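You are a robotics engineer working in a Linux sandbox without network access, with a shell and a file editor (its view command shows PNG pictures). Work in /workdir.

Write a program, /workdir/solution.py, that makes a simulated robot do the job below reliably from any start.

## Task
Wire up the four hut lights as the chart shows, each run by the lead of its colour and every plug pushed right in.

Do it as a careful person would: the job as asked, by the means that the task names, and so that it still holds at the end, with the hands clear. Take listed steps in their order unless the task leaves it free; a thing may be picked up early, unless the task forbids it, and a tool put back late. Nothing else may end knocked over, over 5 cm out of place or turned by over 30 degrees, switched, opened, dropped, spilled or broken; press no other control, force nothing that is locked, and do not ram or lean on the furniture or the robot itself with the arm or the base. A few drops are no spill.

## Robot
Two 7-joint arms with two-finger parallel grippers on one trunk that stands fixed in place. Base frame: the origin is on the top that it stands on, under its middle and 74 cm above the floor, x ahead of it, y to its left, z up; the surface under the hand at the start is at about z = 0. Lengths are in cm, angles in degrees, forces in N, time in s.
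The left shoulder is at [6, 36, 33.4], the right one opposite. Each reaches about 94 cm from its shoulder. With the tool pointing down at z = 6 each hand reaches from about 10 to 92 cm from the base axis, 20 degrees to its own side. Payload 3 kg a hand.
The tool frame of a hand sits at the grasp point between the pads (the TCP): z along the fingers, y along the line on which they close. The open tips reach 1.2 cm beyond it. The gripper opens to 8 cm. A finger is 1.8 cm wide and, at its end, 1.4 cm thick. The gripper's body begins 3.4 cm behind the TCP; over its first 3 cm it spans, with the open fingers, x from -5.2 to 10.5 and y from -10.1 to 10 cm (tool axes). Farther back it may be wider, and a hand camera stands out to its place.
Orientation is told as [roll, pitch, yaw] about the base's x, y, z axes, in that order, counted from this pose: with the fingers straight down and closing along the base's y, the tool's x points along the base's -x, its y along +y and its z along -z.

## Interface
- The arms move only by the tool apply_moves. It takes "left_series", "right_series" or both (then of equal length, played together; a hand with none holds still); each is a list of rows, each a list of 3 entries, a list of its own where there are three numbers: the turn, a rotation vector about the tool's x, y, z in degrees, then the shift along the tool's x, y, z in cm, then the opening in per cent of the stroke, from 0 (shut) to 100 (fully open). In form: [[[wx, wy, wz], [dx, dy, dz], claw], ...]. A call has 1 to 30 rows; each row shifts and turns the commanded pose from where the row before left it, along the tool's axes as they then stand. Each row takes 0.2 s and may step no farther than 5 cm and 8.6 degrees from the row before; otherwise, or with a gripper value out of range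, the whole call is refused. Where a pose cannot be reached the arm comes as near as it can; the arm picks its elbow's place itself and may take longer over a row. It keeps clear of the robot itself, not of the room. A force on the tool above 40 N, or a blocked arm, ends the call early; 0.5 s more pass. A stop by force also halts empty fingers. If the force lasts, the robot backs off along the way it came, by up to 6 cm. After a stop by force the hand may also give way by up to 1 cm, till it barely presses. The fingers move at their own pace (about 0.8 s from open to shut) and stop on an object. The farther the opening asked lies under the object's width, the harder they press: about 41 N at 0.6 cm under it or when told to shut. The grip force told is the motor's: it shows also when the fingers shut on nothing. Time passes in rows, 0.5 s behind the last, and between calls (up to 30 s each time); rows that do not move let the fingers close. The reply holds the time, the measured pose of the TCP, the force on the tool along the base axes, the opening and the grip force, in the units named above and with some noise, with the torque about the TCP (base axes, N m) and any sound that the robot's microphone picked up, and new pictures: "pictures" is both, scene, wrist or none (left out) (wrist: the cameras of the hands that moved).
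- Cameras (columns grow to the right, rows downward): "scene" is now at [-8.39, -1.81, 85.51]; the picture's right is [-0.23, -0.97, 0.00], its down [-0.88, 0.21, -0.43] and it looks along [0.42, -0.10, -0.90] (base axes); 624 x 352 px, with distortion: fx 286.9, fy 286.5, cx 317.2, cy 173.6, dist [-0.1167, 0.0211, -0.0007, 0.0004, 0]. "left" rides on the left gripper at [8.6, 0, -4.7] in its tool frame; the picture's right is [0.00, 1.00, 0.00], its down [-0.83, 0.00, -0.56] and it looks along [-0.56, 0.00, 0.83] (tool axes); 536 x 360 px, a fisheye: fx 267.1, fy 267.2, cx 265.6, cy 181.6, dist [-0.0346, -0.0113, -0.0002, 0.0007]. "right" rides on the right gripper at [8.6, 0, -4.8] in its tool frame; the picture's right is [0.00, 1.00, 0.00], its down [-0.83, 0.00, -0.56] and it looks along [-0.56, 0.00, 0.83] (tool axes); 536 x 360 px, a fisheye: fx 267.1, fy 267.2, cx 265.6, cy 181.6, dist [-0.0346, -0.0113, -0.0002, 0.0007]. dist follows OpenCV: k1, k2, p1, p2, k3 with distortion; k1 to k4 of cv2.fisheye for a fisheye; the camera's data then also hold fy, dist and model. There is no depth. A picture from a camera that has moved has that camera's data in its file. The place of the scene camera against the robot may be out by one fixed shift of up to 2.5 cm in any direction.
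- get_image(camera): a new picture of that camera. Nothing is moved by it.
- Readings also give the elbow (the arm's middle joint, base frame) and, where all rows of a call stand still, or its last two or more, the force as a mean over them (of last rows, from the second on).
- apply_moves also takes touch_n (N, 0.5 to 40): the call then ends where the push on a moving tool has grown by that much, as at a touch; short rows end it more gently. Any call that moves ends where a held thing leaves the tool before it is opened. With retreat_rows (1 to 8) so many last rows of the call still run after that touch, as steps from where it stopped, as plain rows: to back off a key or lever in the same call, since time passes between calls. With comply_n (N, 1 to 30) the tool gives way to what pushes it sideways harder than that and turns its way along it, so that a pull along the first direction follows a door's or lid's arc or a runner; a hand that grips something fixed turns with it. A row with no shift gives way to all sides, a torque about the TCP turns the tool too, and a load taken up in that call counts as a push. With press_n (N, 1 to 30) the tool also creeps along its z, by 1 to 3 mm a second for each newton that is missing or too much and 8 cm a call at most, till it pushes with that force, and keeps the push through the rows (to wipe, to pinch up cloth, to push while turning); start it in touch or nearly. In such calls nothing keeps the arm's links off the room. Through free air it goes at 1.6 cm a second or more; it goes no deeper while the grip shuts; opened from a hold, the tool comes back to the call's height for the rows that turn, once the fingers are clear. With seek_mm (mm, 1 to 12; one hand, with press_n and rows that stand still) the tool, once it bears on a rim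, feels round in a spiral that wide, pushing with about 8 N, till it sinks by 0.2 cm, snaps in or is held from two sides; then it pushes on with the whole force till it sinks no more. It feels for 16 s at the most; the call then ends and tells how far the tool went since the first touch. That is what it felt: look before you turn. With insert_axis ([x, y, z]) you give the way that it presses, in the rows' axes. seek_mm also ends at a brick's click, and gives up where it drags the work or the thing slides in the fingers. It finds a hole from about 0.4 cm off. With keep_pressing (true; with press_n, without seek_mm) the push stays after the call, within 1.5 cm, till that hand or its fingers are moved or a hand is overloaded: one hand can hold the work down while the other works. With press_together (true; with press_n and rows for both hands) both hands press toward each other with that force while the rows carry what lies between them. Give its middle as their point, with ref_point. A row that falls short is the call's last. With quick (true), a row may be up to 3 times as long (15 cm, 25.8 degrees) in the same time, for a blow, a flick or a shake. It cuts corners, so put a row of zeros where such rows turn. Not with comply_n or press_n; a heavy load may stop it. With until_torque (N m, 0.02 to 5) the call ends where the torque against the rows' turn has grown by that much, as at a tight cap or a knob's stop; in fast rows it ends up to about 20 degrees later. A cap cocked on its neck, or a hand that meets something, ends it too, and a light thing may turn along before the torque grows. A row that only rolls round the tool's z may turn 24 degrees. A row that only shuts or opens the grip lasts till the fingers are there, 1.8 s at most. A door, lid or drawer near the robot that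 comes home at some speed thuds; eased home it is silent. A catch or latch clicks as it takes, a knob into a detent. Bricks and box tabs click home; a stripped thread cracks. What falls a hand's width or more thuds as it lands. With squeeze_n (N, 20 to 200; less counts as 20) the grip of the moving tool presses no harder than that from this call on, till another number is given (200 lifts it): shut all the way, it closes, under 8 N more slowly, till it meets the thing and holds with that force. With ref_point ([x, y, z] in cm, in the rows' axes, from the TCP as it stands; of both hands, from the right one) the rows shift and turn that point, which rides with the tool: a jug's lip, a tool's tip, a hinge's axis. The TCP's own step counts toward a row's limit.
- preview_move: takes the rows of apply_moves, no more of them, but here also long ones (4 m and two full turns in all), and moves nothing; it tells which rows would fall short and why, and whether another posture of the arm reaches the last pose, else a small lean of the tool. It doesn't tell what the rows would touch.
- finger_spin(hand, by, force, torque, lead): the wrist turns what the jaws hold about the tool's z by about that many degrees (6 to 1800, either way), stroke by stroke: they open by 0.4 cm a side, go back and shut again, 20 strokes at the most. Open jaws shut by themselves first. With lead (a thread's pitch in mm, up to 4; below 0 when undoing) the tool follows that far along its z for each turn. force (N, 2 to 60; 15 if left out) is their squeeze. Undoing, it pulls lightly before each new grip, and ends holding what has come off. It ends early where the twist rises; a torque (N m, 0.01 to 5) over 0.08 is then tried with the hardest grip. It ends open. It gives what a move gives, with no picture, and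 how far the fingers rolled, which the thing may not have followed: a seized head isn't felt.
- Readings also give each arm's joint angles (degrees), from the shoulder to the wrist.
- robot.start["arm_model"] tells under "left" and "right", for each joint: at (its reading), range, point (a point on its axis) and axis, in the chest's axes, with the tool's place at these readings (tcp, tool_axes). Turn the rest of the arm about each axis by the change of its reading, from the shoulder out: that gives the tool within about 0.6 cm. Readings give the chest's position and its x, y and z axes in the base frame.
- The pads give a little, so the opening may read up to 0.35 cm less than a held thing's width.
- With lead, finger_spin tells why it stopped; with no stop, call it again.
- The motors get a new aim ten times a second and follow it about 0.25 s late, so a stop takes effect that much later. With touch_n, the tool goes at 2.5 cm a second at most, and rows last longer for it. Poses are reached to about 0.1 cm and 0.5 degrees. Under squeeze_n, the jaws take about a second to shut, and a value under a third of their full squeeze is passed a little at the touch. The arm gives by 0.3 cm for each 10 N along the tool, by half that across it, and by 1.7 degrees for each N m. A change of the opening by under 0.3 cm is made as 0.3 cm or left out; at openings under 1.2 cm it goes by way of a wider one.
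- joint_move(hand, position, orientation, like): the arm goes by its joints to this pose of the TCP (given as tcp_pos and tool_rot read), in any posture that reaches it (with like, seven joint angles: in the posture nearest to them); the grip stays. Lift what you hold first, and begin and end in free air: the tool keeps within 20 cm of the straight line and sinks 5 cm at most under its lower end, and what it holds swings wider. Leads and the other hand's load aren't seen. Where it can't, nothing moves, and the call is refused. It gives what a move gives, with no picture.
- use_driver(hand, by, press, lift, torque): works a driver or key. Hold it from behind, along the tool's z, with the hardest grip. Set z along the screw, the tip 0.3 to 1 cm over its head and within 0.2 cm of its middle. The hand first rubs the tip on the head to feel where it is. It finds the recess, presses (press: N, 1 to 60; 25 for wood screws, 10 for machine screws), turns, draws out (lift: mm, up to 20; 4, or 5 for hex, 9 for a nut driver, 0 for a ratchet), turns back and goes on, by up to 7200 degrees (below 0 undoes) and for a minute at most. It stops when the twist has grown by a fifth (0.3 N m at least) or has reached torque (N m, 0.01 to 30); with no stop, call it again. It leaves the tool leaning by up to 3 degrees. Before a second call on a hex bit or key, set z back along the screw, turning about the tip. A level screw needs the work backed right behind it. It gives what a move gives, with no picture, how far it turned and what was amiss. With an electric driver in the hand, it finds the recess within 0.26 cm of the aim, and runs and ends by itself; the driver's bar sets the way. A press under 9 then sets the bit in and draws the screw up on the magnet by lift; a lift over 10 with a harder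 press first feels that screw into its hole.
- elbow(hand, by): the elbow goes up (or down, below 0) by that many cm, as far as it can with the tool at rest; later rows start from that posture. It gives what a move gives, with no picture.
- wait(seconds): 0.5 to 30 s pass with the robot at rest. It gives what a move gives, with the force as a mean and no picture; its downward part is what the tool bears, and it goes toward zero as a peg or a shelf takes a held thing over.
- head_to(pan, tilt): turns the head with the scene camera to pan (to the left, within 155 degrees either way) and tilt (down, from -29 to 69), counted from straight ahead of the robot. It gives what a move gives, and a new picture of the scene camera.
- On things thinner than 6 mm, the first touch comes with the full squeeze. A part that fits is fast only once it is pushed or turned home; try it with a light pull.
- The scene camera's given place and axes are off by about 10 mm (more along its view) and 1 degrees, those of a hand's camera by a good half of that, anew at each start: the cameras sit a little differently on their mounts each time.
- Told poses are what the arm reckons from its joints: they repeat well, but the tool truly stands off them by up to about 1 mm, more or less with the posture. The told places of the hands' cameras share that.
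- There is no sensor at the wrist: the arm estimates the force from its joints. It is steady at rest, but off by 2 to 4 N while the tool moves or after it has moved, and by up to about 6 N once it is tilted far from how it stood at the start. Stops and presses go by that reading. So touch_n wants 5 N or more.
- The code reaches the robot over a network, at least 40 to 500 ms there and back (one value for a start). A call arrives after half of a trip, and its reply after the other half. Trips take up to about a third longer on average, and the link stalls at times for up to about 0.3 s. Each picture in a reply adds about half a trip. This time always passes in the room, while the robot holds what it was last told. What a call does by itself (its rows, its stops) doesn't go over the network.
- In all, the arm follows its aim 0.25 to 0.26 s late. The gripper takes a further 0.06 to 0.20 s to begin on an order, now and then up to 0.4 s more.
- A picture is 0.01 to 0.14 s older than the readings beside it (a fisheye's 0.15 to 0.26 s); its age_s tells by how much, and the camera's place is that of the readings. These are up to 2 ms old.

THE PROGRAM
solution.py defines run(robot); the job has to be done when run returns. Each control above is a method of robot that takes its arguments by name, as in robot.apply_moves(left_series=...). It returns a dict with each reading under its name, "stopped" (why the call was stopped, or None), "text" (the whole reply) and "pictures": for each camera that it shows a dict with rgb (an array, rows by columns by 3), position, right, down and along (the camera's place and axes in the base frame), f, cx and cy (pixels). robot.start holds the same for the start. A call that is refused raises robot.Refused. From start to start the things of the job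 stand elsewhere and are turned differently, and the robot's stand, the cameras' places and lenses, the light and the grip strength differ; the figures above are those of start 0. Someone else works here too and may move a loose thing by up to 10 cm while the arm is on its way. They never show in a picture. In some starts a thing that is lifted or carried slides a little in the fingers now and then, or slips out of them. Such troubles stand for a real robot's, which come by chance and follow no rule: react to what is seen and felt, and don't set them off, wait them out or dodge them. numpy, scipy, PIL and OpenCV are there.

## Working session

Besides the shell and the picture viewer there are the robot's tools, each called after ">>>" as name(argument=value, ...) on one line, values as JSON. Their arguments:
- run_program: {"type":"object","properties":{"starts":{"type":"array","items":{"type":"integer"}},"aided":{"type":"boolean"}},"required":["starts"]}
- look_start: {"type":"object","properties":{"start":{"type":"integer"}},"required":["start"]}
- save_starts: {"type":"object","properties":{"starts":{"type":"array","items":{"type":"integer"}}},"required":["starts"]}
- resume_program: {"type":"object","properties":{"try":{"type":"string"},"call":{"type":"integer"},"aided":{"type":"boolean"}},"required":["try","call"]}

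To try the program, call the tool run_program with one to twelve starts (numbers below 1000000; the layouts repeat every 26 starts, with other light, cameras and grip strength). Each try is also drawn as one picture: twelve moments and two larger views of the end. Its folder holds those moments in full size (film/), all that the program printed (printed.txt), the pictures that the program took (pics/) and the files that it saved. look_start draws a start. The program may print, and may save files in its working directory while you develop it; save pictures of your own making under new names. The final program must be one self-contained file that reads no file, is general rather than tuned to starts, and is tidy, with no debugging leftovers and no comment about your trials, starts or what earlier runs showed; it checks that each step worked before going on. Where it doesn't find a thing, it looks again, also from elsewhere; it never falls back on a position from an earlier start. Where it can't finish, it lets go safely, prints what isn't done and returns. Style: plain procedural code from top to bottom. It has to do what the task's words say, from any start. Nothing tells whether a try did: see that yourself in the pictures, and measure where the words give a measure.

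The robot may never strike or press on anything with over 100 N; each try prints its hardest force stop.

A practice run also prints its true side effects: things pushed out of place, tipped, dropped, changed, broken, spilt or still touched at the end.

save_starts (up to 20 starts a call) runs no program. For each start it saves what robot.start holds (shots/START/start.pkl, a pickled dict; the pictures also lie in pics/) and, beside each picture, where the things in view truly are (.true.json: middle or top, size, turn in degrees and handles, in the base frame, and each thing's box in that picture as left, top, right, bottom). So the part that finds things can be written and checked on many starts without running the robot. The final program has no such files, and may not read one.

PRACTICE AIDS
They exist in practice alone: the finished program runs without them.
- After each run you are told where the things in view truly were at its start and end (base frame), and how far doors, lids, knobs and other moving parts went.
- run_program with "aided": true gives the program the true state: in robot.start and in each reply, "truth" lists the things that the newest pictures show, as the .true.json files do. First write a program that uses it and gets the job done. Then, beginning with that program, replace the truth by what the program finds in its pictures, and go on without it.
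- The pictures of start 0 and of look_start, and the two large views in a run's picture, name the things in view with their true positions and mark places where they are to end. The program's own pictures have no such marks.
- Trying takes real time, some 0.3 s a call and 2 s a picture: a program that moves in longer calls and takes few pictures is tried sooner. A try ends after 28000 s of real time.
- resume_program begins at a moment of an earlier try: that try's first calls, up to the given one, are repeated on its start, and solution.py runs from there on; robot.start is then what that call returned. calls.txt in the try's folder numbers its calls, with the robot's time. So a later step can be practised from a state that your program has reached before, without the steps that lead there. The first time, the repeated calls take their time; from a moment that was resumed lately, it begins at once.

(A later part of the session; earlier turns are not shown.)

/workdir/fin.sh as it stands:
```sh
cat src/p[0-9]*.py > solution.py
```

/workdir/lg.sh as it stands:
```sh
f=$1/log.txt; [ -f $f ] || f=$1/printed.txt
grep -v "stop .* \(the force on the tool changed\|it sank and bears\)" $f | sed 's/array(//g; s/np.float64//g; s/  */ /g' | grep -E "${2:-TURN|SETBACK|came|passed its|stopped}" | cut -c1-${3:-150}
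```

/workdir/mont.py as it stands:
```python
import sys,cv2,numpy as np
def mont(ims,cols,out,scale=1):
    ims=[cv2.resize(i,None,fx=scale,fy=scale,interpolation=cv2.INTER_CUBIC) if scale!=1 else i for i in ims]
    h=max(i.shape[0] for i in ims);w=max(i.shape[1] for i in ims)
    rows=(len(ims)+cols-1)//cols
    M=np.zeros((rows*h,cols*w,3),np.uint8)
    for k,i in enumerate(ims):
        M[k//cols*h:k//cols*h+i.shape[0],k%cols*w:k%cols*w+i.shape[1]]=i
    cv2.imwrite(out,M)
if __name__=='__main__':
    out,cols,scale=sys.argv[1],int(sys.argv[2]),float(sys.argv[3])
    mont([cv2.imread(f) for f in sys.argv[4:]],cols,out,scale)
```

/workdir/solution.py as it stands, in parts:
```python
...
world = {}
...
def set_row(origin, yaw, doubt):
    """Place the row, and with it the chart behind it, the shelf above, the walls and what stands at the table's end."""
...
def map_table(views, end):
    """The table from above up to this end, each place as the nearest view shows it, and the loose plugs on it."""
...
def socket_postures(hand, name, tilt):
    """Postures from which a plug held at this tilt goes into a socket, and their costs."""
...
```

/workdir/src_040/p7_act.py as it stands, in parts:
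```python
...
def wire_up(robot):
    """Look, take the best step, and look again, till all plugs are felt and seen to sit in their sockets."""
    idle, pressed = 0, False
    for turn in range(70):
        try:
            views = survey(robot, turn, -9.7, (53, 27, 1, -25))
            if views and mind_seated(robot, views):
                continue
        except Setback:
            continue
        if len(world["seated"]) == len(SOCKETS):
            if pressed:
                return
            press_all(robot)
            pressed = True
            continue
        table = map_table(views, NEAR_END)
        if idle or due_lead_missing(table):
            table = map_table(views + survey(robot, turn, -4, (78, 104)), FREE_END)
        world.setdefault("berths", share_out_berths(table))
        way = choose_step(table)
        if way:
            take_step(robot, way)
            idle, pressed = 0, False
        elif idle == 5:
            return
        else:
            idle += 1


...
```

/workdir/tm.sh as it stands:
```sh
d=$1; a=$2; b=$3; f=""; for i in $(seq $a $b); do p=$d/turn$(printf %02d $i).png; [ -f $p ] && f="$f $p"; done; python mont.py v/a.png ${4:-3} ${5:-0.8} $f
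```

```bash
cd /workdir && cat ch.py | head -40; cat allturns.py | head -40
```

```text
import pickle,glob,cv2,numpy as np
from solution import *
world['reading']={'t':0}
for f in sorted(glob.glob('runs/*/d*_chart.pkl')):
    views,row=pickle.load(open(f,'rb'))
    set_row(*row,0.0)
    for v in views: print(f[5:],bool(read_chart(v)))
# all other views: must never give a wrong reading
import solution as S
S.dbg=lambda *a:None
good={'green': ('green hut', '4'), 'blue': ('blue hut', '2'), 'black': ('cells', 'IN'), 'yellow': ('yellow hut', '1'), 'red': ('red hut', '3')}
for f in sorted(glob.glob('runs/01[678]*/d*_ready.pkl')):
    views,w=pickle.load(open(f,'rb'))
    set_row(*w['row'],0.0)
    print(f,[''.join('.' if r is None else '+' if r==good else 'X' for r in map(read_chart,views[h])) for h in HANDS])
out=''
for f in sorted(glob.glob('shots/*/start.pkl')):
    d=pickle.load(open(f,'rb'));v=camera_view(d['pictures']['scene'])
    assert spot_row(v),f
    r=read_chart(v); out+='.' if r is None else '+' if r==good else 'X'
print(out)
import sys,glob,pickle,re
sys.path.insert(0,'/workdir')
import solution as S, old_sol as O
import numpy as np
out=[]
for d in sorted(glob.glob('runs/02[247]_start*'))[int(sys.argv[1])::2]:
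    hov=[pickle.load(open(f,'rb')) for f in sorted(glob.glob(d+'/d*hover.pkl'))]
    log=open(d+'/log.txt').read()
    for f in sorted(glob.glob(d+'/turn*.pkl')):
        D=pickle.load(open(f,'rb'))
        for M in (S,O): M.world.update(D['world']);M.world['reading']=D['reading'];M.set_row(*M.world['row'],0)
        table=S.map_table(D['views'])
        old=[p for c in O.MARK for p in O.find_plugs(table,c)]
        t=int(f[-6:-4])
        for p in table['plugs']:
            q=[o for o in old if np.linalg.norm(o['middle']-p['middle'])<0.5]
            if not q or abs(S.wrap(q[0]['yaw']-p['yaw']))>20 or p['tail']<0.08: print(d,t,p['colour'],p['middle'].round(1),round(p['yaw']),'tail %.2f'%p['tail'],'old',q and (round(q[0]['yaw']),round(q[0]['tail'],2)),flush=True)
        m=re.search(r'TURN %d (.*)\n((?:(?!.*TURN).*\n)*)'%t,log)
        if m and 'tow cord' not in m.group(1):
            for k,(v,hp) in enumerate(hov):
                q=[o for o in old if np.linalg.norm(o['middle']-hp['middle'])<1e-3]
                if q:
                    out.append(dict(run=d,turn=t,k=k,head=m.group(1),body=m.group(2),hover=v,plug=q[0],row=S.world['row']))
pickle.dump(out,open('/tmp/hov%s.pkl'%sys.argv[1],'wb'))
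```

```bash
cd /workdir && cat > wy.py <<'E'
import sys,pickle,time,itertools
import solution as S, numpy as np
S.dbg=lambda *a:None
def load(d,t):
    D=pickle.load(open(f'{d}/turn{t:02d}.pkl','rb'))
    S.world.update(D['world']);S.world['reading']=D['reading'];S.world['socket postures']={};S.set_row(*S.world['row'],0)
    return S.map_table(D['views'][:4],S.NEAR_END) if len(D['views'])<=4 else S.map_table(D['views'],S.FREE_END)
if __name__=='__main__':
  for d in ('runs/040_start61109','runs/040_start61102','runs/040_start61114','runs/039_start60001'):
    load(d,3); print(d,S.world['row'])
    for n in S.SOCKETS:
        print('  %-11s'%n,*['%s%d: %3d %.2f |'%(h[0],t,len(c),c.min(initial=9)) for h in S.HANDS for t in S.GRIP_BEHIND for c in [S.socket_postures(h,n,t)[1]]])
E
python wy.py; sh tm.sh runs/043_start70235 7 18 3 0.6; sh lg.sh runs/043_start70235 TURN 130 | sed -n 7,20p
```

```text
runs/040_start61109 (array([34.46, -8.47,  0.  ]), -0.058185644206687925)
  red hut     l12:   0 9.00 | l30:  79 1.10 | r12:   0 9.00 | r30:   6 1.84 |
  yellow hut  l12:   0 9.00 | l30: 313 0.29 | r12:   0 9.00 | r30:  53 0.75 |
  cells       l12: 1028 0.57 | l30: 331 0.28 | r12: 543 0.49 | r30: 105 0.49 |
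  IN          l12: 802 0.19 | l30: 186 0.34 | r12: 821 0.24 | r30: 198 0.31 |
  1           l12: 654 0.06 | l30: 139 0.46 | r12: 893 0.21 | r30: 249 0.29 |
  2           l12: 514 0.06 | l30:  92 0.46 | r12: 973 0.33 | r30: 300 0.21 |
  3           l12: 410 0.13 | l30:  66 0.54 | r12: 1000 0.42 | r30: 328 0.25 |
  4           l12: 327 0.37 | l30:  57 0.69 | r12: 804 0.68 | r30: 300 0.30 |
  green hut   l12:   0 9.00 | l30:  66 1.19 | r12:   0 9.00 | r30:  38 2.18 |
  blue hut    l12:   0 9.00 | l30:  21 1.37 | r12:   0 9.00 | r30:   0 9.00 |
runs/040_start61102 (array([ 39.47, -13.43,   0.  ]), 0.013420108171033007)
  red hut     l12:   0 9.00 | l30: 382 0.16 | r12:   0 9.00 | r30: 117 0.38 |
  yellow hut  l12:   0 9.00 | l30: 509 0.27 | r12:   0 9.00 | r30: 167 0.50 |
  cells       l12: 850 0.52 | l30: 418 0.42 | r12: 726 0.49 | r30: 338 0.44 |
  IN          l12: 591 0.10 | l30: 282 0.51 | r12: 914 0.26 | r30: 443 0.29 |
  1           l12: 504 0.04 | l30: 204 0.46 | r12: 1007 0.23 | r30: 424 0.19 |
  2           l12: 394 0.04 | l30: 126 0.40 | r12: 1064 0.30 | r30: 384 0.17 |
  3           l12: 329 0.12 | l30: 121 0.36 | r12: 1098 0.40 | r30: 344 0.10 |
  4           l12: 281 0.36 | l30: 108 0.33 | r12: 966 0.63 | r30: 307 0.15 |
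  green hut   l12:   0 9.00 | l30: 101 0.25 | r12:   0 9.00 | r30:  65 0.95 |
  blue hut    l12:   0 9.00 | l30:  14 1.00 | r12:   0 9.00 | r30: 132 0.76 |
runs/040_start61114 (array([ 39.49, -18.36,   0.  ]), 0.047339083760277845)
  red hut     l12:   0 9.00 | l30: 512 0.17 | r12:   0 9.00 | r30: 118 0.42 |
  yellow hut  l12:   0 9.00 | l30: 465 0.32 | r12:   0 9.00 | r30: 246 0.54 |
  cells       l12: 710 0.49 | l30: 332 0.50 | r12: 861 0.52 | r30: 407 0.36 |
  IN          l12: 483 0.10 | l30: 181 0.45 | r12: 1044 0.32 | r30: 455 0.18 |
  1           l12: 391 0.04 | l30: 118 0.38 | r12: 1076 0.31 | r30: 402 0.16 |
  2           l12: 321 0.04 | l30: 116 0.34 | r12: 1115 0.43 | r30: 333 0.09 |
  3           l12: 276 0.12 | l30: 110 0.28 | r12: 914 0.42 | r30: 289 0.13 |
  4           l12: 249 0.36 | l30: 112 0.27 | r12: 663 0.63 | r30: 169 0.32 |
  green hut   l12:   0 9.00 | l30:  61 0.40 | r12:   0 9.00 | r30:  81 0.72 |
  blue hut    l12:   0 9.00 | l30:   0 9.00 | r12:   0 9.00 | r30: 335 0.41 |
runs/039_start60001 (array([39.42, -8.41,  0.  ]), 0.020875465100857582)
  red hut     l12:   0 9.00 | l30: 201 0.28 | r12:   0 9.00 | r30: 108 0.41 |
  yellow hut  l12:   0 9.00 | l30: 532 0.14 | r12:   0 9.00 | r30: 113 0.43 |
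  cells       l12: 1022 0.54 | l30: 467 0.30 | r12: 531 0.48 | r30: 231 0.49 |
  IN          l12: 760 0.12 | l30: 388 0.37 | r12: 733 0.13 | r30: 368 0.34 |
  1           l12: 630 0.05 | l30: 314 0.48 | r12: 858 0.18 | r30: 403 0.30 |
  2           l12: 517 0.04 | l30: 214 0.47 | r12: 982 0.21 | r30: 373 0.22 |
  3           l12: 422 0.12 | l30: 137 0.43 | r12: 1041 0.31 | r30: 353 0.20 |
  4           l12: 350 0.36 | l30: 116 0.41 | r12: 1075 0.44 | r30: 351 0.14 |
  green hut   l12:   0 9.00 | l30: 118 0.28 | r12:   0 9.00 | r30: 117 0.44 |
  blue hut    l12:   0 9.00 | l30:  60 0.50 | r12:   0 9.00 | r30:  42 1.26 |
439 TURN 6 green [13.2 16.7] 103 right 4 turn 0 tilt 12 tips 0.12 cost 1.52 cpu 1.1
501 TURN 7 blue [27.1 36.7] -77 left tow plug [27.1 36.7] to [18.5 12.5] turn -40 tilt 30 tips 0.33 cost 4.53 cpu 5.5
564 TURN 8 blue [17.9 11.8] -138 right tow plug [17.9 11.8] to [22.5 -5.4] turn 0 tilt 8 tips 0.33 cost 0.71 cpu 0.6
614 TURN 9 blue [22.5 -5.6] -132 left tow cord [28.3 6.7] to [ 20.6 -20.4] turn -142 tilt 8 tips -0.05 cost 3.33 cpu 1.4
682 TURN 10 blue [26.4 18.4] 79 left tow plug [26.4 18.4] to [20.4 15.6] turn -20 tilt 30 tips 0.33 cost 2.81 cpu 0.6
736 TURN 11 red [28.9 69.1] 0 left tow cord [27.3 59.5] to [ 20.6 -14.4] turn -103 tilt 8 tips -0.05 cost 3.45 cpu 6.1
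793 TURN 12 red [27.5 11. ] 49 left tow plug [27.5 11. ] to [ 28.1 106.6] turn -180 tilt -12 tips 0.33 cost 3.32 cpu 1.3
849 TURN 13 blue [ 20.8 -17.3] 21 left 2 turn -20 tilt 12 tips 0.33 cost 2.48 cpu 0.5
896 TURN 14 blue [23. 28.2] 49 left tow cord [16.4 -1. ] to [ 22.6 -14.4] turn 78 tilt 8 tips -0.05 cost 5.73 cpu 2.1
944 TURN 15 blue [19. 16.8] 78 right tow plug [19. 16.8] to [22.5 9.6] turn 0 tilt 8 tips 0.33 cost 4.74 cpu 2.5
996 TURN 16 blue [22.3 9.6] 38 left tow plug [22.3 9.6] to [22.5 3.6] turn -180 tilt 8 tips 0.33 cost 5.07 cpu 1.6
1050 TURN 17 blue [22.5 4.1] 27 left tow plug [22.5 4.1] to [22.5 -2.4] turn -180 tilt 8 tips 0.33 cost 4.99 cpu 1.6
1097 TURN 18 blue [22.4 -2. ] 20 left tow plug [22.4 -2. ] to [22.5 -8.4] turn 0 tilt 8 tips 0.33 cost 5.89 cpu 0.9
1139 TURN 19 blue [22.4 -8.1] -6 left blue hut turn -40 tilt 30 tips 0.12 cost 3.38 cpu 0.7
```

View /workdir/v/a.png

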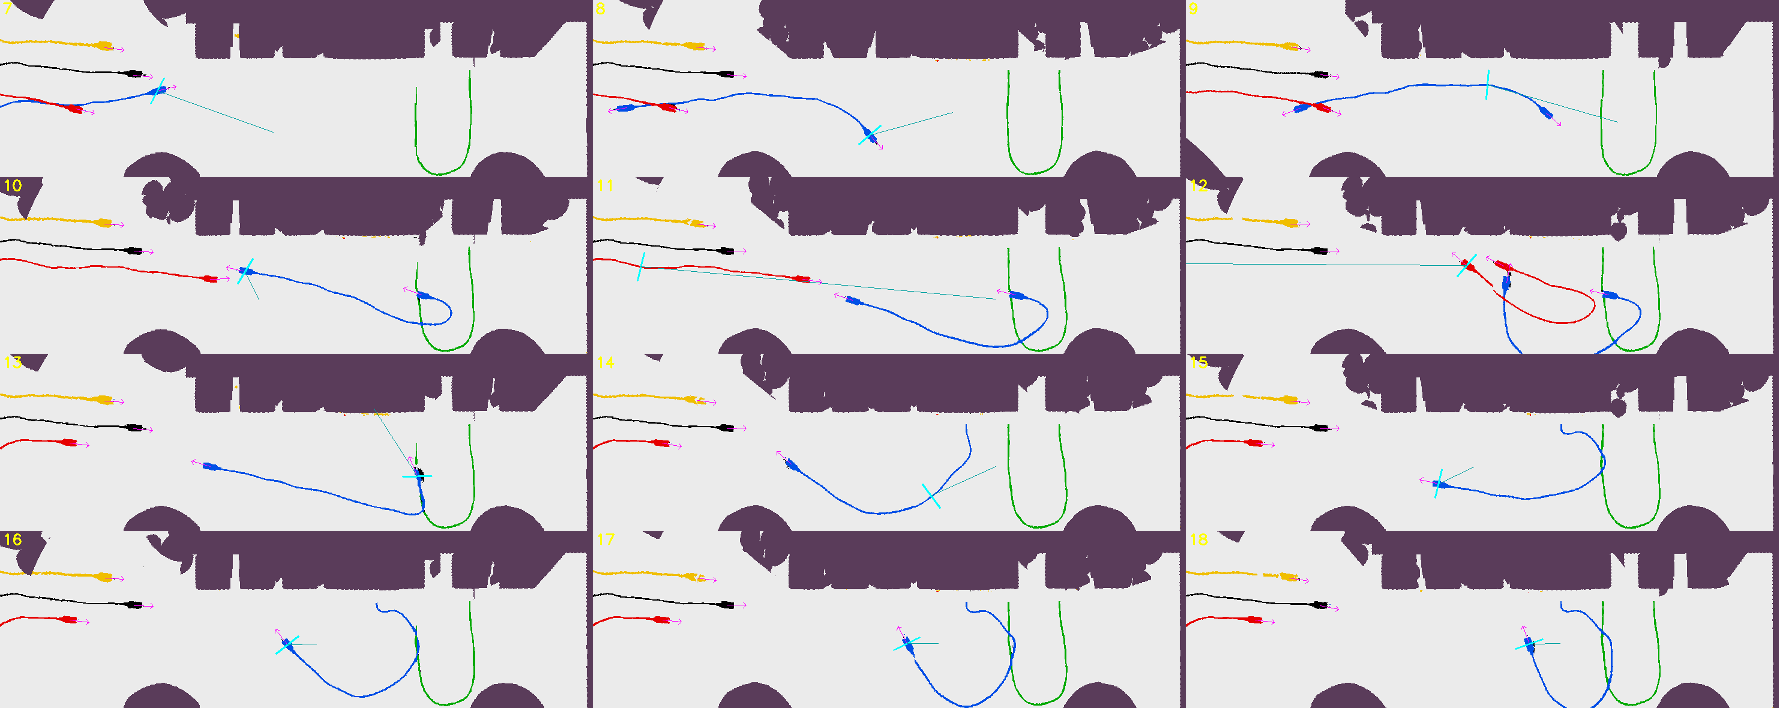

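```bash
cd /workdir && PYTHONPATH=. python - <<'E'
from ed import sub
import inspect
print(inspect.getsource(sub))
E
sed -i 's/for turn in range(70):/for turn in range(100):/' src/p7_act.py && sh fin.sh && diff solution.py final_041.py; python lint.py solution.py | grep -v shadows; grep -n -E "open\(|pickle|dbg|imwrite|truth|start [0-9]" solution.py; cp solution.py final_044.py; python -c "print([(n,n%26) for n in (80002,80004,80007,80011,80016,80019,80020,80022,80024,80025,80026,80027)])"
```

```text
def sub(f,a,b,n=1):
    f='/workdir/src/'+f if '/' not in f and f.startswith(('p','dbg')) else f
    s=open(f).read(); assert s.count(a)>=1,(f,a); open(f,'w').write(s.replace(a,b) if n==0 else s.replace(a,b,n))

1667c1667
<     for turn in range(100):
---
>     for turn in range(70):
unused top {'run'}
no doc: ['unit', 'heading', 'yaw_of', 'wrap', 'tool_places', 'reading', 'joints', 'finger_gap', 'tool_pose', 'to_pixels', 'to_rays', 'level_grid', 'at_socket', 'marks_in', 'on_map', 'marks_on', 'plug_block', 'seated_ends', 'free_sockets', 'plugs_of', 'seated_block', 'run']
[(80002, 0), (80004, 2), (80007, 5), (80011, 9), (80016, 14), (80019, 17), (80020, 18), (80022, 20), (80024, 22), (80025, 23), (80026, 24), (80027, 25)]
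```

>>> run_program(starts=[80002,80004,80007,80011,80016,80019,80020,80022,80024,80025,80026,80027])

```text
start 80002: the program ran to its end; ended at 1436 s after 796 calls; force stops 0; side effects: none; picture: runs/044_start80002/film.png
truly, at the start (base frame, cm): black lead middle [26.6, -17.6, 0.3]; black plug middle [26.1, 8.9, 0.7], turned 180.0 degrees; black plug middle [26.4, -44.0, 0.7], turned -1.0 degrees; yellow lead middle [35.3, -24.1, 0.3]; yellow plug middle [33.1, 2.4, 0.7], turned 3.0 degrees; yellow plug middle [37.6, -50.7, 0.7], turned -173.0 degrees; blue lead middle [31.3, -12.9, 0.3]; blue plug middle [36.8, 12.6, 0.7], turned 157.0 degrees; blue plug middle [29.9, -39.5, 0.7], turned -21.0 degrees; red lead middle [28.5, 0.0, 0.3]; red plug middle [32.7, 26.2, 0.7], turned -26.0 degrees; red plug middle [24.4, -26.2, 0.7], turned 178.0 degrees; green lead middle [21.1, -14.3, 0.3]; green plug middle [19.6, 12.3, 0.7], turned -2.0 degrees; green plug middle [22.6, -40.8, 0.7], turned -171.0 degrees; wiring chart middle [60.2, -7.2, 13.3], turned -85.0 degrees
truly, at the end (base frame, cm): black lead middle [24.6, -0.7, 0.8]; black plug middle [38.1, 2.0, 2.6], turned 87.0 degrees; black plug middle [38.1, -5.5, 2.6], turned -83.0 degrees; yellow lead middle [24.8, 1.3, 1.0]; yellow plug middle [38.1, 11.0, 2.6], turned 88.0 degrees; yellow plug middle [38.1, -9.5, 2.6], turned -103.0 degrees; blue lead middle [26.2, -28.3, 1.1]; blue plug middle [38.1, -13.5, 2.6], turned 90.0 degrees; blue plug middle [38.1, -43.5, 2.6], turned -90.0 degrees; red lead middle [27.9, 1.2, 1.4]; red plug middle [38.1, 20.0, 2.6], turned 87.0 degrees; red plug middle [38.1, -17.5, 2.6], turned 85.0 degrees; green lead middle [24.4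, -27.4, 0.9]; green plug middle [38.1, -21.5, 2.6], turned 89.0 degrees; green plug middle [38.1, -33.5, 2.6], turned -86.0 degrees
All ten plugs are pushed right in.

start 80004: the program ran to its end; ended at 1526 s after 787 calls; force stops 0; side effects: none; picture: runs/044_start80004/film.png
truly, at the start (base frame, cm): black lead middle [26.0, -22.2, 0.3]; black plug middle [26.5, 4.4, 0.7], turned -2.0 degrees; black plug middle [25.7, -48.9, 0.7], turned 180.0 degrees; yellow lead middle [33.2, -19.6, 0.3]; yellow plug middle [32.0, 6.7, 0.7], turned 16.0 degrees; yellow plug middle [35.7, -45.8, 0.7], turned -163.0 degrees; blue lead middle [35.8, -0.4, 0.3]; blue plug middle [35.5, 26.2, 0.7], turned -8.0 degrees; blue plug middle [37.6, -26.9, 0.7], turned -34.0 degrees; red lead middle [30.9, -9.7, 0.4]; red plug middle [24.7, 16.1, 0.7], turned -166.0 degrees; red plug middle [36.6, -35.5, 0.7], turned 7.0 degrees; green lead middle [32.1, -7.5, 0.3]; green plug middle [33.1, 19.1, 0.7], turned -5.0 degrees; green plug middle [31.8, -34.1, 0.7], turned -169.0 degrees; wiring chart middle [59.6, -21.2, 13.3], turned -90.0 degrees
truly, at the end (base frame, cm): black lead middle [28.6, 3.7, 0.9]; black plug middle [38.1, -5.5, 2.6], turned -90.0 degrees; black plug middle [38.1, 2.0, 2.6], turned -90.0 degrees; yellow lead middle [24.9, 1.1, 1.0]; yellow plug middle [38.1, 11.0, 2.6], turned -88.0 degrees; yellow plug middle [38.1, -9.5, 2.6], turned -93.0 degrees; blue lead middle [26.3, -27.3, 1.0]; blue plug middle [38.1, -13.5, 2.6], turned 91.0 degrees; blue plug middle [38.1, -43.5, 2.6], turned -90.0 degrees; red lead middle [28.0, 1.1, 1.4]; red plug middle [38.1, 20.0, 2.6], turned 91.0 degrees; red plug middle [38.1, -17.5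, 2.6], turned 98.0 degrees; green lead middle [24.3, -27.2, 0.9]; green plug middle [38.1, -21.5, 2.6], turned 93.0 degrees; green plug middle [38.1, -33.5, 2.6], turned -81.0 degrees
All ten plugs are pushed right in.

start 80007: the program ran to its end; ended at 1435 s after 770 calls; force stops 0; side effects: none; picture: runs/044_start80007/film.png
truly, at the start (base frame, cm): black lead middle [28.1, -16.3, 0.3]; black plug middle [26.8, 10.3, 0.7], turned 2.0 degrees; black plug middle [29.5, -42.8, 0.7], turned -176.0 degrees; yellow lead middle [34.6, -9.9, 0.3]; yellow plug middle [35.1, 16.7, 0.7], turned -18.0 degrees; yellow plug middle [34.0, -36.6, 0.7], turned -126.0 degrees; blue lead middle [30.7, -3.8, 0.3]; blue plug middle [30.3, 22.9, 0.7], turned -17.0 degrees; blue plug middle [31.0, -30.4, 0.7], turned -46.0 degrees; red lead middle [20.5, -4.7, 0.3]; red plug middle [15.8, 21.5, 0.7], turned 1.0 degrees; red plug middle [25.1, -31.0, 0.7], turned 1.0 degrees; green lead middle [21.0, -23.9, 0.3]; green plug middle [17.1, 2.4, 0.7], turned 3.0 degrees; green plug middle [25.0, -50.2, 0.7], turned -165.0 degrees; wiring chart middle [59.9, -19.0, 13.3], turned -92.0 degrees
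truly, at the end (base frame, cm): black lead middle [24.5, -0.8, 0.9]; black plug middle [38.1, 2.0, 2.6], turned 87.0 degrees; black plug middle [38.1, -5.5, 2.6], turned -89.0 degrees; yellow lead middle [24.9, 0.9, 0.9]; yellow plug middle [38.1, 11.0, 2.6], turned 94.0 degrees; yellow plug middle [38.1, -9.5, 2.6], turned 97.0 degrees; blue lead middle [26.1, -28.6, 1.0]; blue plug middle [38.1, -13.5, 2.6], turned 89.0 degrees; blue plug middle [38.1, -43.5, 2.6], turned -89.0 degrees; red lead middle [28.0, 1.1, 1.4]; red plug middle [38.1, 20.0, 2.6], turned -89.0 degrees; red plug middle [38.1, -17.5, 2.6], turned -90.0 degrees; green lead middle [25.0, -24.9, 0.9]; green plug middle [38.1, -21.5, 2.6], turned -89.0 degrees; green plug middle [38.1, -33.5, 2.5], turned -81.0 degrees
All ten plugs are pushed right in.

start 80011: the program ran to its end; ended at 1619 s after 915 calls; force stops 0; side effects: none; picture: runs/044_start80011/film.png
truly, at the start (base frame, cm): black lead middle [23.7, -12.3, 0.3]; black plug middle [23.2, 14.3, 0.7], turned 0.0 degrees; black plug middle [24.3, -38.9, 0.7], turned -178.0 degrees; yellow lead middle [30.1, -19.9, 0.3]; yellow plug middle [30.1, 6.6, 0.7], turned -1.0 degrees; yellow plug middle [30.0, -46.4, 0.7], turned -179.0 degrees; blue lead middle [30.1, -2.5, 0.3]; blue plug middle [28.5, 24.0, 0.7], turned -176.0 degrees; blue plug middle [31.4, -29.1, 0.7], turned -1.0 degrees; red lead middle [19.3, 6.3, 0.3]; red plug middle [19.3, 32.9, 0.7], turned -8.0 degrees; red plug middle [19.3, -20.3, 0.7], turned -10.0 degrees; green lead middle [18.2, -17.7, 0.3]; green plug middle [17.5, 8.9, 0.7], turned -4.0 degrees; wiring chart middle [54.2, -6.9, 13.3], turned -87.0 degrees
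truly, at the end (base frame, cm): black lead middle [19.5, 3.5, 0.8]; black plug middle [33.1, 7.0, 2.6], turned 90.0 degrees; black plug middle [33.1, -0.5, 2.6], turned -91.0 degrees; yellow lead middle [26.2, 5.3, 1.3]; yellow plug middle [33.1, 16.0, 2.6], turned -90.0 degrees; yellow plug middle [33.1, -4.5, 2.6], turned -93.0 degrees; blue lead middle [21.0, -23.3, 1.1]; blue plug middle [33.1, -8.5, 2.6], turned 91.0 degrees; blue plug middle [33.1, -38.5, 2.6], turned 20.0 degrees; red lead middle [27.0, 6.8, 1.7]; red plug middle [33.1, 25.0, 2.6], turned 90.0 degrees; red plug middle [33.1, -12.5, 2.6], turned 90.0 degrees; green lead middle [19.4, -21.6, 1.0]; green plug middle [33.1, -16.5, 2.6], turned -89.0 degrees; green plug middle [33.1, -28.5, 2.6], turned -89.0 degrees
All ten plugs are pushed right in.

start 80016: the program ran to its end; ended at 1886 s after 1162 calls; force stops 0; side effects: none; picture: runs/044_start80016/film.png
truly, at the start (base frame, cm): black lead middle [28.7, -21.1, 0.3]; black plug middle [22.6, 4.1, 0.7], turned 32.0 degrees; black plug middle [29.1, -47.6, 0.7], turned -179.0 degrees; yellow lead middle [34.1, -26.8, 0.3]; yellow plug middle [33.3, -0.2, 0.7], turned -44.0 degrees; yellow plug middle [34.7, -53.4, 0.7], turned -47.0 degrees; blue lead middle [31.0, -4.8, 0.4]; blue plug middle [26.4, 21.2, 0.7], turned 3.0 degrees; blue plug middle [35.8, -31.0, 0.7], turned -177.0 degrees; red lead middle [28.4, -6.3, 0.3]; red plug middle [32.2, 20.0, 0.7], turned -13.0 degrees; red plug middle [24.7, -32.6, 0.7], turned -14.0 degrees; green lead middle [19.4, -16.1, 0.3]; green plug middle [21.9, 10.3, 0.7], turned -174.0 degrees; green plug middle [17.2, -42.7, 0.7], turned -170.0 degrees; wiring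 chart middle [62.2, -15.7, 13.3], turned -90.0 degrees
truly, at the end (base frame, cm): black lead middle [30.8, -0.5, 1.2]; black plug middle [38.1, -10.5, 2.6], turned 16.0 degrees; black plug middle [38.1, -3.0, 2.6], turned -90.0 degrees; yellow lead middle [25.9, -1.3, 0.8]; yellow plug middle [38.1, 6.0, 2.6], turned -90.0 degrees; yellow plug middle [38.1, -14.5, 2.6], turned 105.0 degrees; blue lead middle [26.0, -33.4, 1.3]; blue plug middle [38.1, -18.5, 2.6], turned 92.0 degrees; blue plug middle [38.1, -48.5, 2.6], turned -89.0 degrees; red lead middle [27.8, -3.6, 1.5]; red plug middle [38.1, 15.0, 2.6], turned -91.0 degrees; red plug middle [38.1, -22.5, 2.6], turned 87.0 degrees; green lead middle [24.3, -32.1, 0.9]; green plug middle [38.1, -26.5, 2.6], turned 85.0 degrees; green plug middle [38.1, -38.5, 2.6], turned -88.0 degrees
All ten plugs are pushed right in.

start 80019: the program ran to its end; ended at 1417 s after 756 calls; force stops 0; side effects: none; picture: runs/044_start80019/film.png
truly, at the start (base frame, cm): black lead middle [28.6, -22.7, 0.3]; black plug middle [28.5, 3.9, 0.7], turned 0.0 degrees; black plug middle [29.0, -49.4, 0.7], turned -179.0 degrees; yellow lead middle [35.0, -16.9, 0.3]; yellow plug middle [32.2, 9.4, 0.7], turned -169.0 degrees; yellow plug middle [37.1, -43.4, 0.7], turned 6.0 degrees; blue lead middle [31.2, -4.3, 0.3]; blue plug middle [33.9, 22.0, 0.7], turned 177.0 degrees; blue plug middle [30.1, -30.5, 0.7], turned 3.0 degrees; red lead middle [32.7, -0.1, 0.4]; red plug middle [28.7, 25.9, 0.7], turned 11.0 degrees; red plug middle [36.4, -26.1, 0.7], turned -180.0 degrees; green lead middle [31.2, -7.7, 0.4]; green plug middle [29.1, 18.3, 0.7], turned 171.0 degrees; green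 plug middle [35.1, -33.5, 0.7], turned -173.0 degrees; wiring chart middle [60.4, -7.2, 13.3], turned -87.0 degrees
truly, at the end (base frame, cm): black lead middle [24.5, -1.6, 0.9]; black plug middle [38.1, 2.0, 2.6], turned 90.0 degrees; black plug middle [38.1, -5.5, 2.6], turned -88.0 degrees; yellow lead middle [28.7, -5.3, 1.3]; yellow plug middle [38.1, 11.0, 2.6], turned 91.0 degrees; yellow plug middle [38.1, -9.5, 2.6], turned -54.0 degrees; blue lead middle [26.1, -28.1, 1.0]; blue plug middle [38.1, -13.5, 2.6], turned 90.0 degrees; blue plug middle [38.1, -43.5, 2.6], turned -94.0 degrees; red lead middle [27.9, 1.5, 1.6]; red plug middle [38.1, 20.0, 2.6], turned 90.0 degrees; red plug middle [38.1, -17.5, 2.6], turned 90.0 degrees; green lead middle [28.1, -20.2, 1.4]; green plug middle [38.1, -21.5, 2.6], turned -90.0 degrees; green plug middle [38.1, -33.5, 2.6], turned 102.0 degrees
All ten plugs are pushed right in.

start 80020: the program ran to its end; ended at 1635 s after 942 calls; force stops 1, the hardest at 40 N; side effects: none; picture: runs/044_start80020/film.png
truly, at the start (base frame, cm): black lead middle [34.5, -24.7, 0.3]; black plug middle [35.8, 1.8, 0.7], turned 4.0 degrees; black plug middle [33.5, -51.3, 0.7], turned 178.0 degrees; yellow lead middle [30.3, -17.2, 0.4]; yellow plug middle [32.4, 9.2, 0.7], turned -4.0 degrees; yellow plug middle [28.8, -43.6, 0.7], turned -180.0 degrees; blue lead middle [30.8, -11.0, 0.4]; blue plug middle [31.4, 15.6, 0.7], turned 173.0 degrees; blue plug middle [29.8, -37.5, 0.7], turned -3.0 degrees; red lead middle [31.8, 2.0, 0.3]; red plug middle [28.9, 28.4, 0.7], turned -163.0 degrees; red plug middle [35.8, -24.4, 0.7], turned 39.0 degrees; green lead middle [20.5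, -24.5, 0.3]; green plug middle [19.7, 2.2, 0.7], turned -4.0 degrees; green plug middle [21.5, -51.1, 0.7], turned -172.0 degrees; wiring chart middle [60.9, -20.2, 13.3], turned -96.0 degrees
truly, at the end (base frame, cm): black lead middle [24.6, -3.6, 1.0]; black plug middle [38.1, 2.0, 2.6], turned -90.0 degrees; black plug middle [38.1, -5.5, 2.6], turned -90.0 degrees; yellow lead middle [25.0, -1.0, 1.1]; yellow plug middle [38.1, 11.0, 2.6], turned -90.0 degrees; yellow plug middle [38.1, -9.5, 2.6], turned -91.0 degrees; blue lead middle [28.0, -26.2, 1.1]; blue plug middle [38.1, -13.5, 2.6], turned -90.0 degrees; blue plug middle [38.1, -43.5, 2.6], turned -89.0 degrees; red lead middle [27.9, 1.1, 1.4]; red plug middle [38.1, 20.0, 2.6], turned 90.0 degrees; red plug middle [38.1, -17.5, 2.6], turned 93.0 degrees; green lead middle [24.8, -29.0, 1.0]; green plug middle [38.1, -21.5, 2.6], turned -90.0 degrees; green plug middle [38.1, -33.5, 2.6], turned -90.0 degrees
All ten plugs are pushed right in.

start 80022: the program ran to its end; ended at 1498 s after 763 calls; force stops 0; side effects: none; picture: runs/044_start80022/film.png
truly, at the start (base frame, cm): black lead middle [25.5, -19.4, 0.3]; black plug middle [26.0, 7.2, 0.7], turned -6.0 degrees; black plug middle [24.9, -46.1, 0.7], turned -177.0 degrees; yellow lead middle [34.3, -18.5, 0.4]; yellow plug middle [28.0, 7.2, 0.7], turned 16.0 degrees; yellow plug middle [37.4, -44.8, 0.7], turned -175.0 degrees; blue lead middle [32.7, -14.1, 0.3]; blue plug middle [37.2, 12.0, 0.7], turned -6.0 degrees; blue plug middle [29.7, -40.4, 0.7], turned 179.0 degrees; red lead middle [30.1, -6.2, 0.3]; red plug middle [35.7, 19.8, 0.7], turned -32.0 degrees; red plug middle [21.1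, -30.8, 0.7], turned 1.0 degrees; green lead middle [20.0, -22.8, 0.3]; green plug middle [21.0, 3.8, 0.7], turned -7.0 degrees; green plug middle [19.1, -49.4, 0.7], turned -178.0 degrees; wiring chart middle [62.8, -7.4, 13.3], turned -91.0 degrees
truly, at the end (base frame, cm): black lead middle [24.6, -1.0, 0.9]; black plug middle [38.1, 2.0, 2.6], turned 90.0 degrees; black plug middle [38.1, -5.5, 2.6], turned 79.0 degrees; yellow lead middle [24.8, 0.9, 0.9]; yellow plug middle [38.1, 11.0, 2.6], turned 89.0 degrees; yellow plug middle [38.1, -9.5, 2.6], turned 91.0 degrees; blue lead middle [26.1, -28.6, 1.1]; blue plug middle [38.1, -13.5, 2.6], turned 89.0 degrees; blue plug middle [38.1, -43.5, 2.6], turned -90.0 degrees; red lead middle [28.2, 2.0, 1.6]; red plug middle [38.1, 20.0, 2.6], turned 90.0 degrees; red plug middle [38.1, -17.5, 2.6], turned 91.0 degrees; green lead middle [24.3, -27.7, 0.9]; green plug middle [38.1, -21.5, 2.6], turned 90.0 degrees; green plug middle [38.1, -33.5, 2.6], turned 88.0 degrees
All ten plugs are pushed right in.

start 80024: the program ran to its end; ended at 1094 s after 682 calls; force stops 0; side effects: none; picture: runs/044_start80024/film.png
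truly, at the start (base frame, cm): black lead middle [36.9, -12.8, 0.3]; black plug middle [36.7, 13.7, 0.7], turned -1.0 degrees; black plug middle [36.8, -39.2, 0.7], turned -171.0 degrees; yellow lead middle [37.3, -30.1, 0.3]; yellow plug middle [34.2, -3.7, 0.7], turned 0.0 degrees; yellow plug middle [41.1, -56.4, 0.7], turned -168.0 degrees; blue lead middle [32.3, -6.6, 0.3]; blue plug middle [32.7, 20.0, 0.7], turned -24.0 degrees; blue plug middle [31.7, -33.3, 0.7], turned -39.0 degrees; red lead middle [28.7, -8.4, 0.3]; red plug middle [28.7, 18.2, 0.7], turned -8.0 degrees; red plug middle [28.8, -35.0, 0.7], turned -10.0 degrees; green lead middle [20.8, -18.5, 0.3]; green plug middle [18.3, 8.1, 0.7], turned 0.0 degrees; green plug middle [23.4, -45.0, 0.7], turned -168.0 degrees; wiring chart middle [62.2, -3.7, 13.3], turned -91.0 degrees
truly, at the end (base frame, cm): black lead middle [24.7, 0.4, 0.9]; black plug middle [38.1, 2.0, 2.6], turned -88.0 degrees; black plug middle [38.1, -5.5, 2.6], turned 89.0 degrees; yellow lead middle [24.9, 1.6, 1.0]; yellow plug middle [38.1, 11.0, 2.6], turned 89.0 degrees; yellow plug middle [38.1, -9.5, 2.6], turned 87.0 degrees; blue lead middle [26.2, -28.5, 1.1]; blue plug middle [38.1, -13.5, 2.6], turned 89.0 degrees; blue plug middle [38.1, -43.5, 2.6], turned -85.0 degrees; red lead middle [28.0, 1.2, 1.4]; red plug middle [38.1, 20.0, 2.6], turned -97.0 degrees; red plug middle [38.1, -17.5, 2.6], turned -96.0 degrees; green lead middle [24.3, -27.5, 0.8]; green plug middle [38.1, -21.5, 2.6], turned 90.0 degrees; green plug middle [38.1, -33.5, 2.6], turned 57.0 degrees
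All ten plugs are pushed right in.

start 80025: the program ran to its end; ended at 1250 s after 740 calls; force stops 0; side effects: none; picture: runs/044_start80025/film.png
truly, at the start (base frame, cm): black lead middle [27.1, -15.9, 0.3]; black plug middle [27.6, 10.7, 0.7], turned -2.0 degrees; black plug middle [26.7, -42.6, 0.7], turned 180.0 degrees; yellow lead middle [33.1, -22.7, 0.3]; yellow plug middle [34.2, 3.9, 0.7], turned -20.0 degrees; yellow plug middle [32.0, -49.3, 0.7], turned -127.0 degrees; blue lead middle [30.8, -2.1, 0.3]; blue plug middle [32.1, 24.5, 0.7], turned -21.0 degrees; blue plug middle [29.3, -28.7, 0.7], turned -50.0 degrees; red lead middle [25.0, -2.7, 0.3]; red plug middle [25.8, 24.0, 0.7], turned -10.0 degrees; red plug middle [24.3, -29.3, 0.7], turned -12.0 degrees; green lead middle [18.0, -18.8, 0.3]; green plug middle [13.3, 7.4, 0.7], turned 5.0 degrees; green plug middle [22.7, -45.0, 0.7], turned -164.0 degrees; wiring chart middle [60.2, -5.7, 13.3], turned -86.0 degrees
truly, at the end (base frame, cm): black lead middle [24.6, -0.7, 0.9]; black plug middle [38.1, 2.0, 2.6], turned -94.0 degrees; black plug middle [38.1, -5.5, 2.6], turned -91.0 degrees; yellow lead middle [24.8, 1.1, 1.0]; yellow plug middle [38.1, 11.0, 2.6], turned -90.0 degrees; yellow plug middle [38.1, -9.5, 2.6], turned -92.0 degrees; blue lead middle [26.2, -28.6, 1.0]; blue plug middle [38.1, -13.5, 2.6], turned -20.0 degrees; blue plug middle [38.1, -43.5, 2.6], turned -85.0 degrees; red lead middle [28.0, 1.2, 1.4]; red plug middle [38.1, 20.0, 2.6], turned -91.0 degrees; red plug middle [38.1, -17.5, 2.6], turned -98.0 degrees; green lead middle [25.2, -24.7, 0.9]; green plug middle [38.1, -21.5, 2.6], turned -90.0 degrees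; green plug middle [38.1, -33.5, 2.6], turned -85.0 degrees
All ten plugs are pushed right in.

start 80026: the program ran to its end; ended at 2591 s after 1574 calls; force stops 2, the hardest at 40 N; side effects: none; picture: runs/044_start80026/film.png
truly, at the start (base frame, cm): black lead middle [36.4, -9.9, 0.3]; black plug middle [36.5, 16.7, 0.7], turned -1.0 degrees; black plug middle [36.5, -36.6, 0.7], turned -179.0 degrees; yellow lead middle [30.7, -19.1, 0.3]; yellow plug middle [34.7, 7.3, 0.7], turned -20.0 degrees; yellow plug middle [26.7, -45.4, 0.7], turned -156.0 degrees; blue lead middle [30.3, -2.9, 0.4]; blue plug middle [29.9, 22.9, 0.7], turned 161.0 degrees; blue plug middle [33.1, -29.0, 0.7], turned 15.0 degrees; red lead middle [28.9, -0.9, 0.3]; red plug middle [34.7, 24.9, 0.7], turned -11.0 degrees; red plug middle [20.0, -25.7, 0.7], turned 126.0 degrees; green lead middle [23.3, -12.6, 0.3]; green plug middle [21.4, 14.0, 0.7], turned -1.0 degrees; green plug middle [25.5, -39.1, 0.7], turned -170.0 degrees; wiring chart middle [60.6, -22.9, 13.3], turned -86.0 degrees
truly, at the end (base frame, cm): black lead middle [25.4, 1.6, 0.7]; black plug middle [38.1, 2.0, 2.7], turned 64.0 degrees; black plug middle [38.1, -5.5, 2.6], turned -65.0 degrees; yellow lead middle [26.5, 5.2, 0.8]; yellow plug middle [38.1, 11.0, 2.6], turned 89.0 degrees; yellow plug middle [38.1, -9.5, 2.5], turned -87.0 degrees; blue lead middle [33.7, -42.6, 2.3]; blue plug middle [38.1, -43.5, 2.6], turned -90.0 degrees; blue plug middle [40.1, -56.6, 0.7], turned 170.0 degrees; red lead middle [28.0, 1.3, 1.1]; red plug middle [38.1, 20.0, 2.5], turned 99.0 degrees; red plug middle [38.1, -17.5, 2.6], turned 79.0 degrees; green lead middle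 [24.9, -24.3, 0.9]; green plug middle [38.1, -21.5, 2.6], turned -93.0 degrees; green plug middle [38.1, -33.5, 2.5], turned 79.0 degrees
Not done: no plug is in 2.

start 80027: the program ran to its end; ended at 1379 s after 854 calls; force stops 0; side effects: none; picture: runs/044_start80027/film.png
truly, at the start (base frame, cm): black lead middle [21.3, -12.9, 0.3]; black plug middle [21.2, 13.7, 0.7], turned 0.0 degrees; black plug middle [21.6, -39.5, 0.7], turned -179.0 degrees; yellow lead middle [27.7, -10.8, 0.3]; yellow plug middle [27.3, 15.6, 0.7], turned 173.0 degrees; yellow plug middle [28.0, -37.3, 0.7], turned 1.0 degrees; blue lead middle [28.9, 1.4, 0.3]; blue plug middle [31.8, 27.4, 0.7], turned -2.0 degrees; blue plug middle [24.4, -24.4, 0.7], turned -179.0 degrees; red lead middle [28.6, 2.6, 0.4]; red plug middle [23.3, 27.6, 0.7], turned -177.0 degrees; red plug middle [30.8, -21.7, 0.7], turned -23.0 degrees; green lead middle [15.6, -5.1, 0.3]; green plug middle [14.3, 21.5, 0.7], turned -3.0 degrees; green plug middle [17.0, -31.7, 0.7], turned -171.0 degrees; wiring chart middle [55.2, -3.4, 13.3], turned -88.0 degrees
truly, at the end (base frame, cm): black lead middle [21.3, 8.5, 1.1]; black plug middle [33.1, -0.5, 2.6], turned 90.0 degrees; black plug middle [33.1, 7.0, 2.6], turned 90.0 degrees; yellow lead middle [19.8, 6.1, 1.0]; yellow plug middle [33.1, 16.0, 2.6], turned 91.0 degrees; yellow plug middle [33.1, -4.5, 2.6], turned 93.0 degrees; blue lead middle [21.0, -23.4, 1.2]; blue plug middle [33.1, -8.5, 2.6], turned 90.0 degrees; blue plug middle [33.1, -38.5, 2.6], turned 90.0 degrees; red lead middle [22.8, 6.3, 1.6]; red plug middle [33.1, 25.0, 2.6], turned 76.0 degrees; red plug middle [33.1, -12.5, 2.6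], turned 91.0 degrees; green lead middle [19.3, -22.5, 1.0]; green plug middle [33.1, -16.5, 2.6], turned 90.0 degrees; green plug middle [33.1, -28.5, 2.6], turned -103.0 degrees
All ten plugs are pushed right in.
```

View /workdir/runs/044_start80026/film.png

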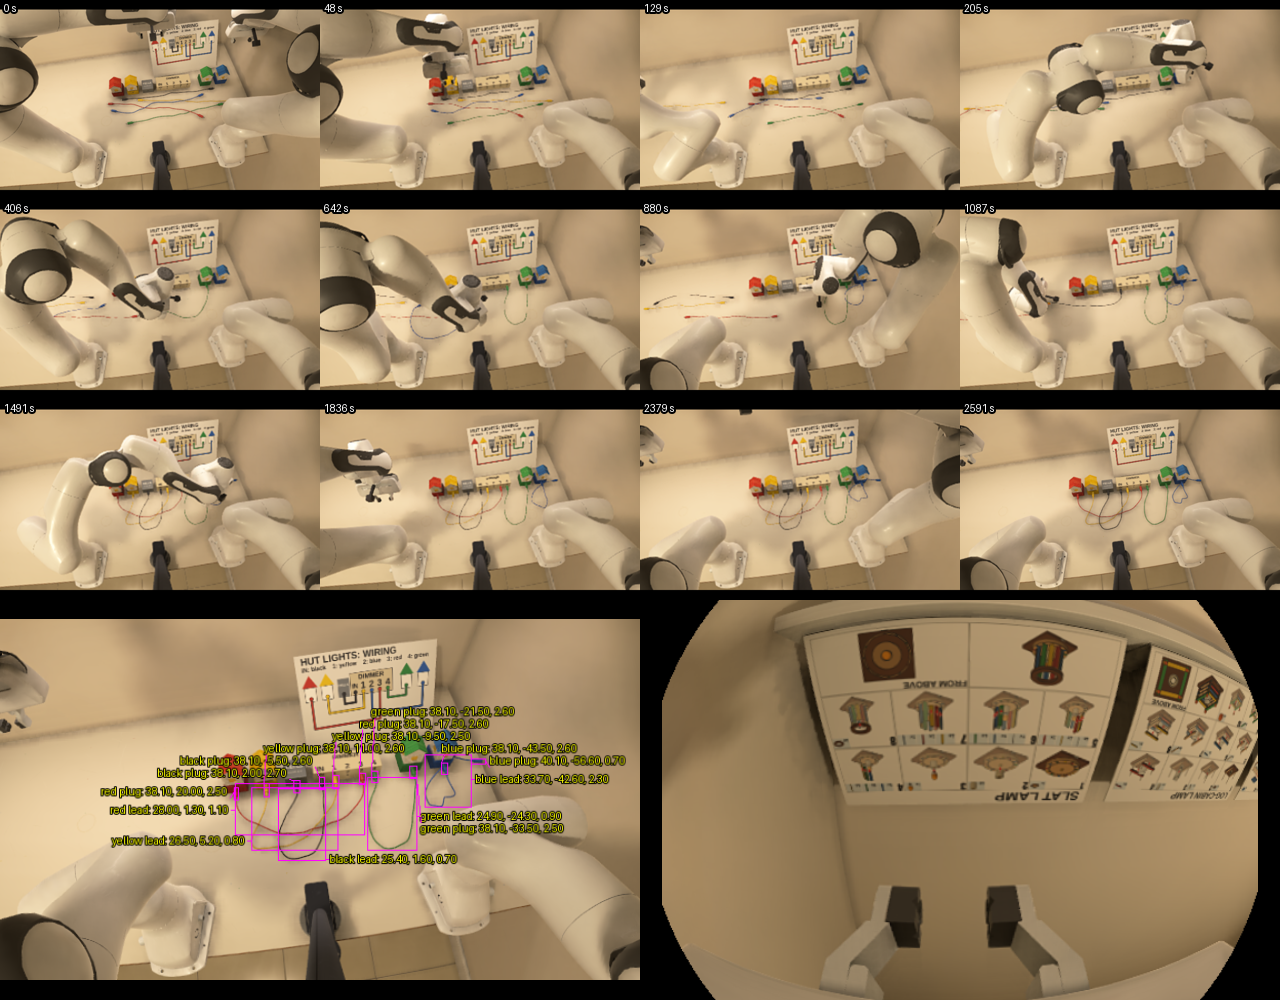

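```bash
cd /workdir; cat rb.py; ls runs/044_start80026/pics | wc -l; tail -30 runs/044_start80026/calls.txt | tr '\n' ';'
```

```text
# rebuild survey maps of a run without log:  rb.py run  run_with_pkl  build
import sys,glob,json,pickle
exec(open(sys.argv[3]).read())
exec(open('/workdir/src/dbg.py').read())
from mont import mont
D=pickle.load(open(sys.argv[2]+'/turn00.pkl','rb'));world.update(D['world']);world['reading']=D['reading'];set_row(*world['row'],0);world['white']={h:np.ones(3) for h in HANDS}
V0=D['views'][0];group=[];ims=[];n=0
for f in sorted(glob.glob(sys.argv[1]+'/pics/*.json'),key=lambda f:int(f.split('/')[-1].split('_')[0])):
    hand=f.split('_')[-1][:-5]
    if hand=='scene': continue
    J=json.load(open(f));rgb=cv2.imread(f[:-4]+'png')[...,::-1].copy()
    p={k:(np.array(v) if isinstance(v,list) else v) for k,v in J.items()};p['rgb']=rgb;p.setdefault('f',p.get('fx'))
    cam=np.array([[0,1,0],[-.826,0,-.5635],[-.5635,0,.826]]);ax=np.array([p['right'],p['down'],p['along']]).T@cam
    p['tool']=(p['position']-ax@CAMERA_PLACE,ax,2.4);p['hand']=hand;v=camera_view(p,world['mount'][hand])
    if p['position'][2]>24 and p['along'][2]<-0.97: group.append(v)
    else:
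        if p['position'][2]<20: print('   hover',f.split('/')[-1],p['tool'][0].round(1))
        group=[]
    if len(group)==4:
        t=map_table([mark_colours(v) for v in group]);group=[]
        print(n,f.split('/')[-1],['%s %s y%.0f f%.2f'%(p['colour'],p['middle'][:2].round(0),p['yaw'],p['fit']) for p in t['plugs'] if p['middle'][0]<37.5 or p['middle'][1]>24 or p['colour'] in sys.argv[4]])
        cv2.imwrite('/tmp/rb%02d.png'%n,draw_turn(n,t,None));n+=1
552
1529 2550.9 s joint_move;1530 2552.0 s wait;1531 2552.1 s get_image;1532 2555.8 s joint_move;1533 2556.9 s wait;1534 2557.0 s get_image;1535 2559.5 s joint_move;1536 2560.6 s wait;1537 2560.7 s get_image;1538 2562.9 s joint_move;1539 2564.0 s wait;1540 2564.1 s get_image;1541 2566.4 s joint_move;1542 2567.5 s wait;1543 2567.6 s get_image;1544 2571.9 s joint_move;1545 2573.2 s joint_move;1546 2574.5 s joint_move;1547 2576.4 s joint_move;1548 2577.6 s wait;1549 2577.7 s get_image;1550 2580.0 s joint_move;1551 2581.1 s wait;1552 2581.3 s get_image;1553 2583.0 s apply_moves;1554 2584.9 s joint_move;1555 2586.0 s joint_move;1556 2587.5 s joint_move;1557 2588.7 s joint_move;1558 2590.5 s apply_moves;
```

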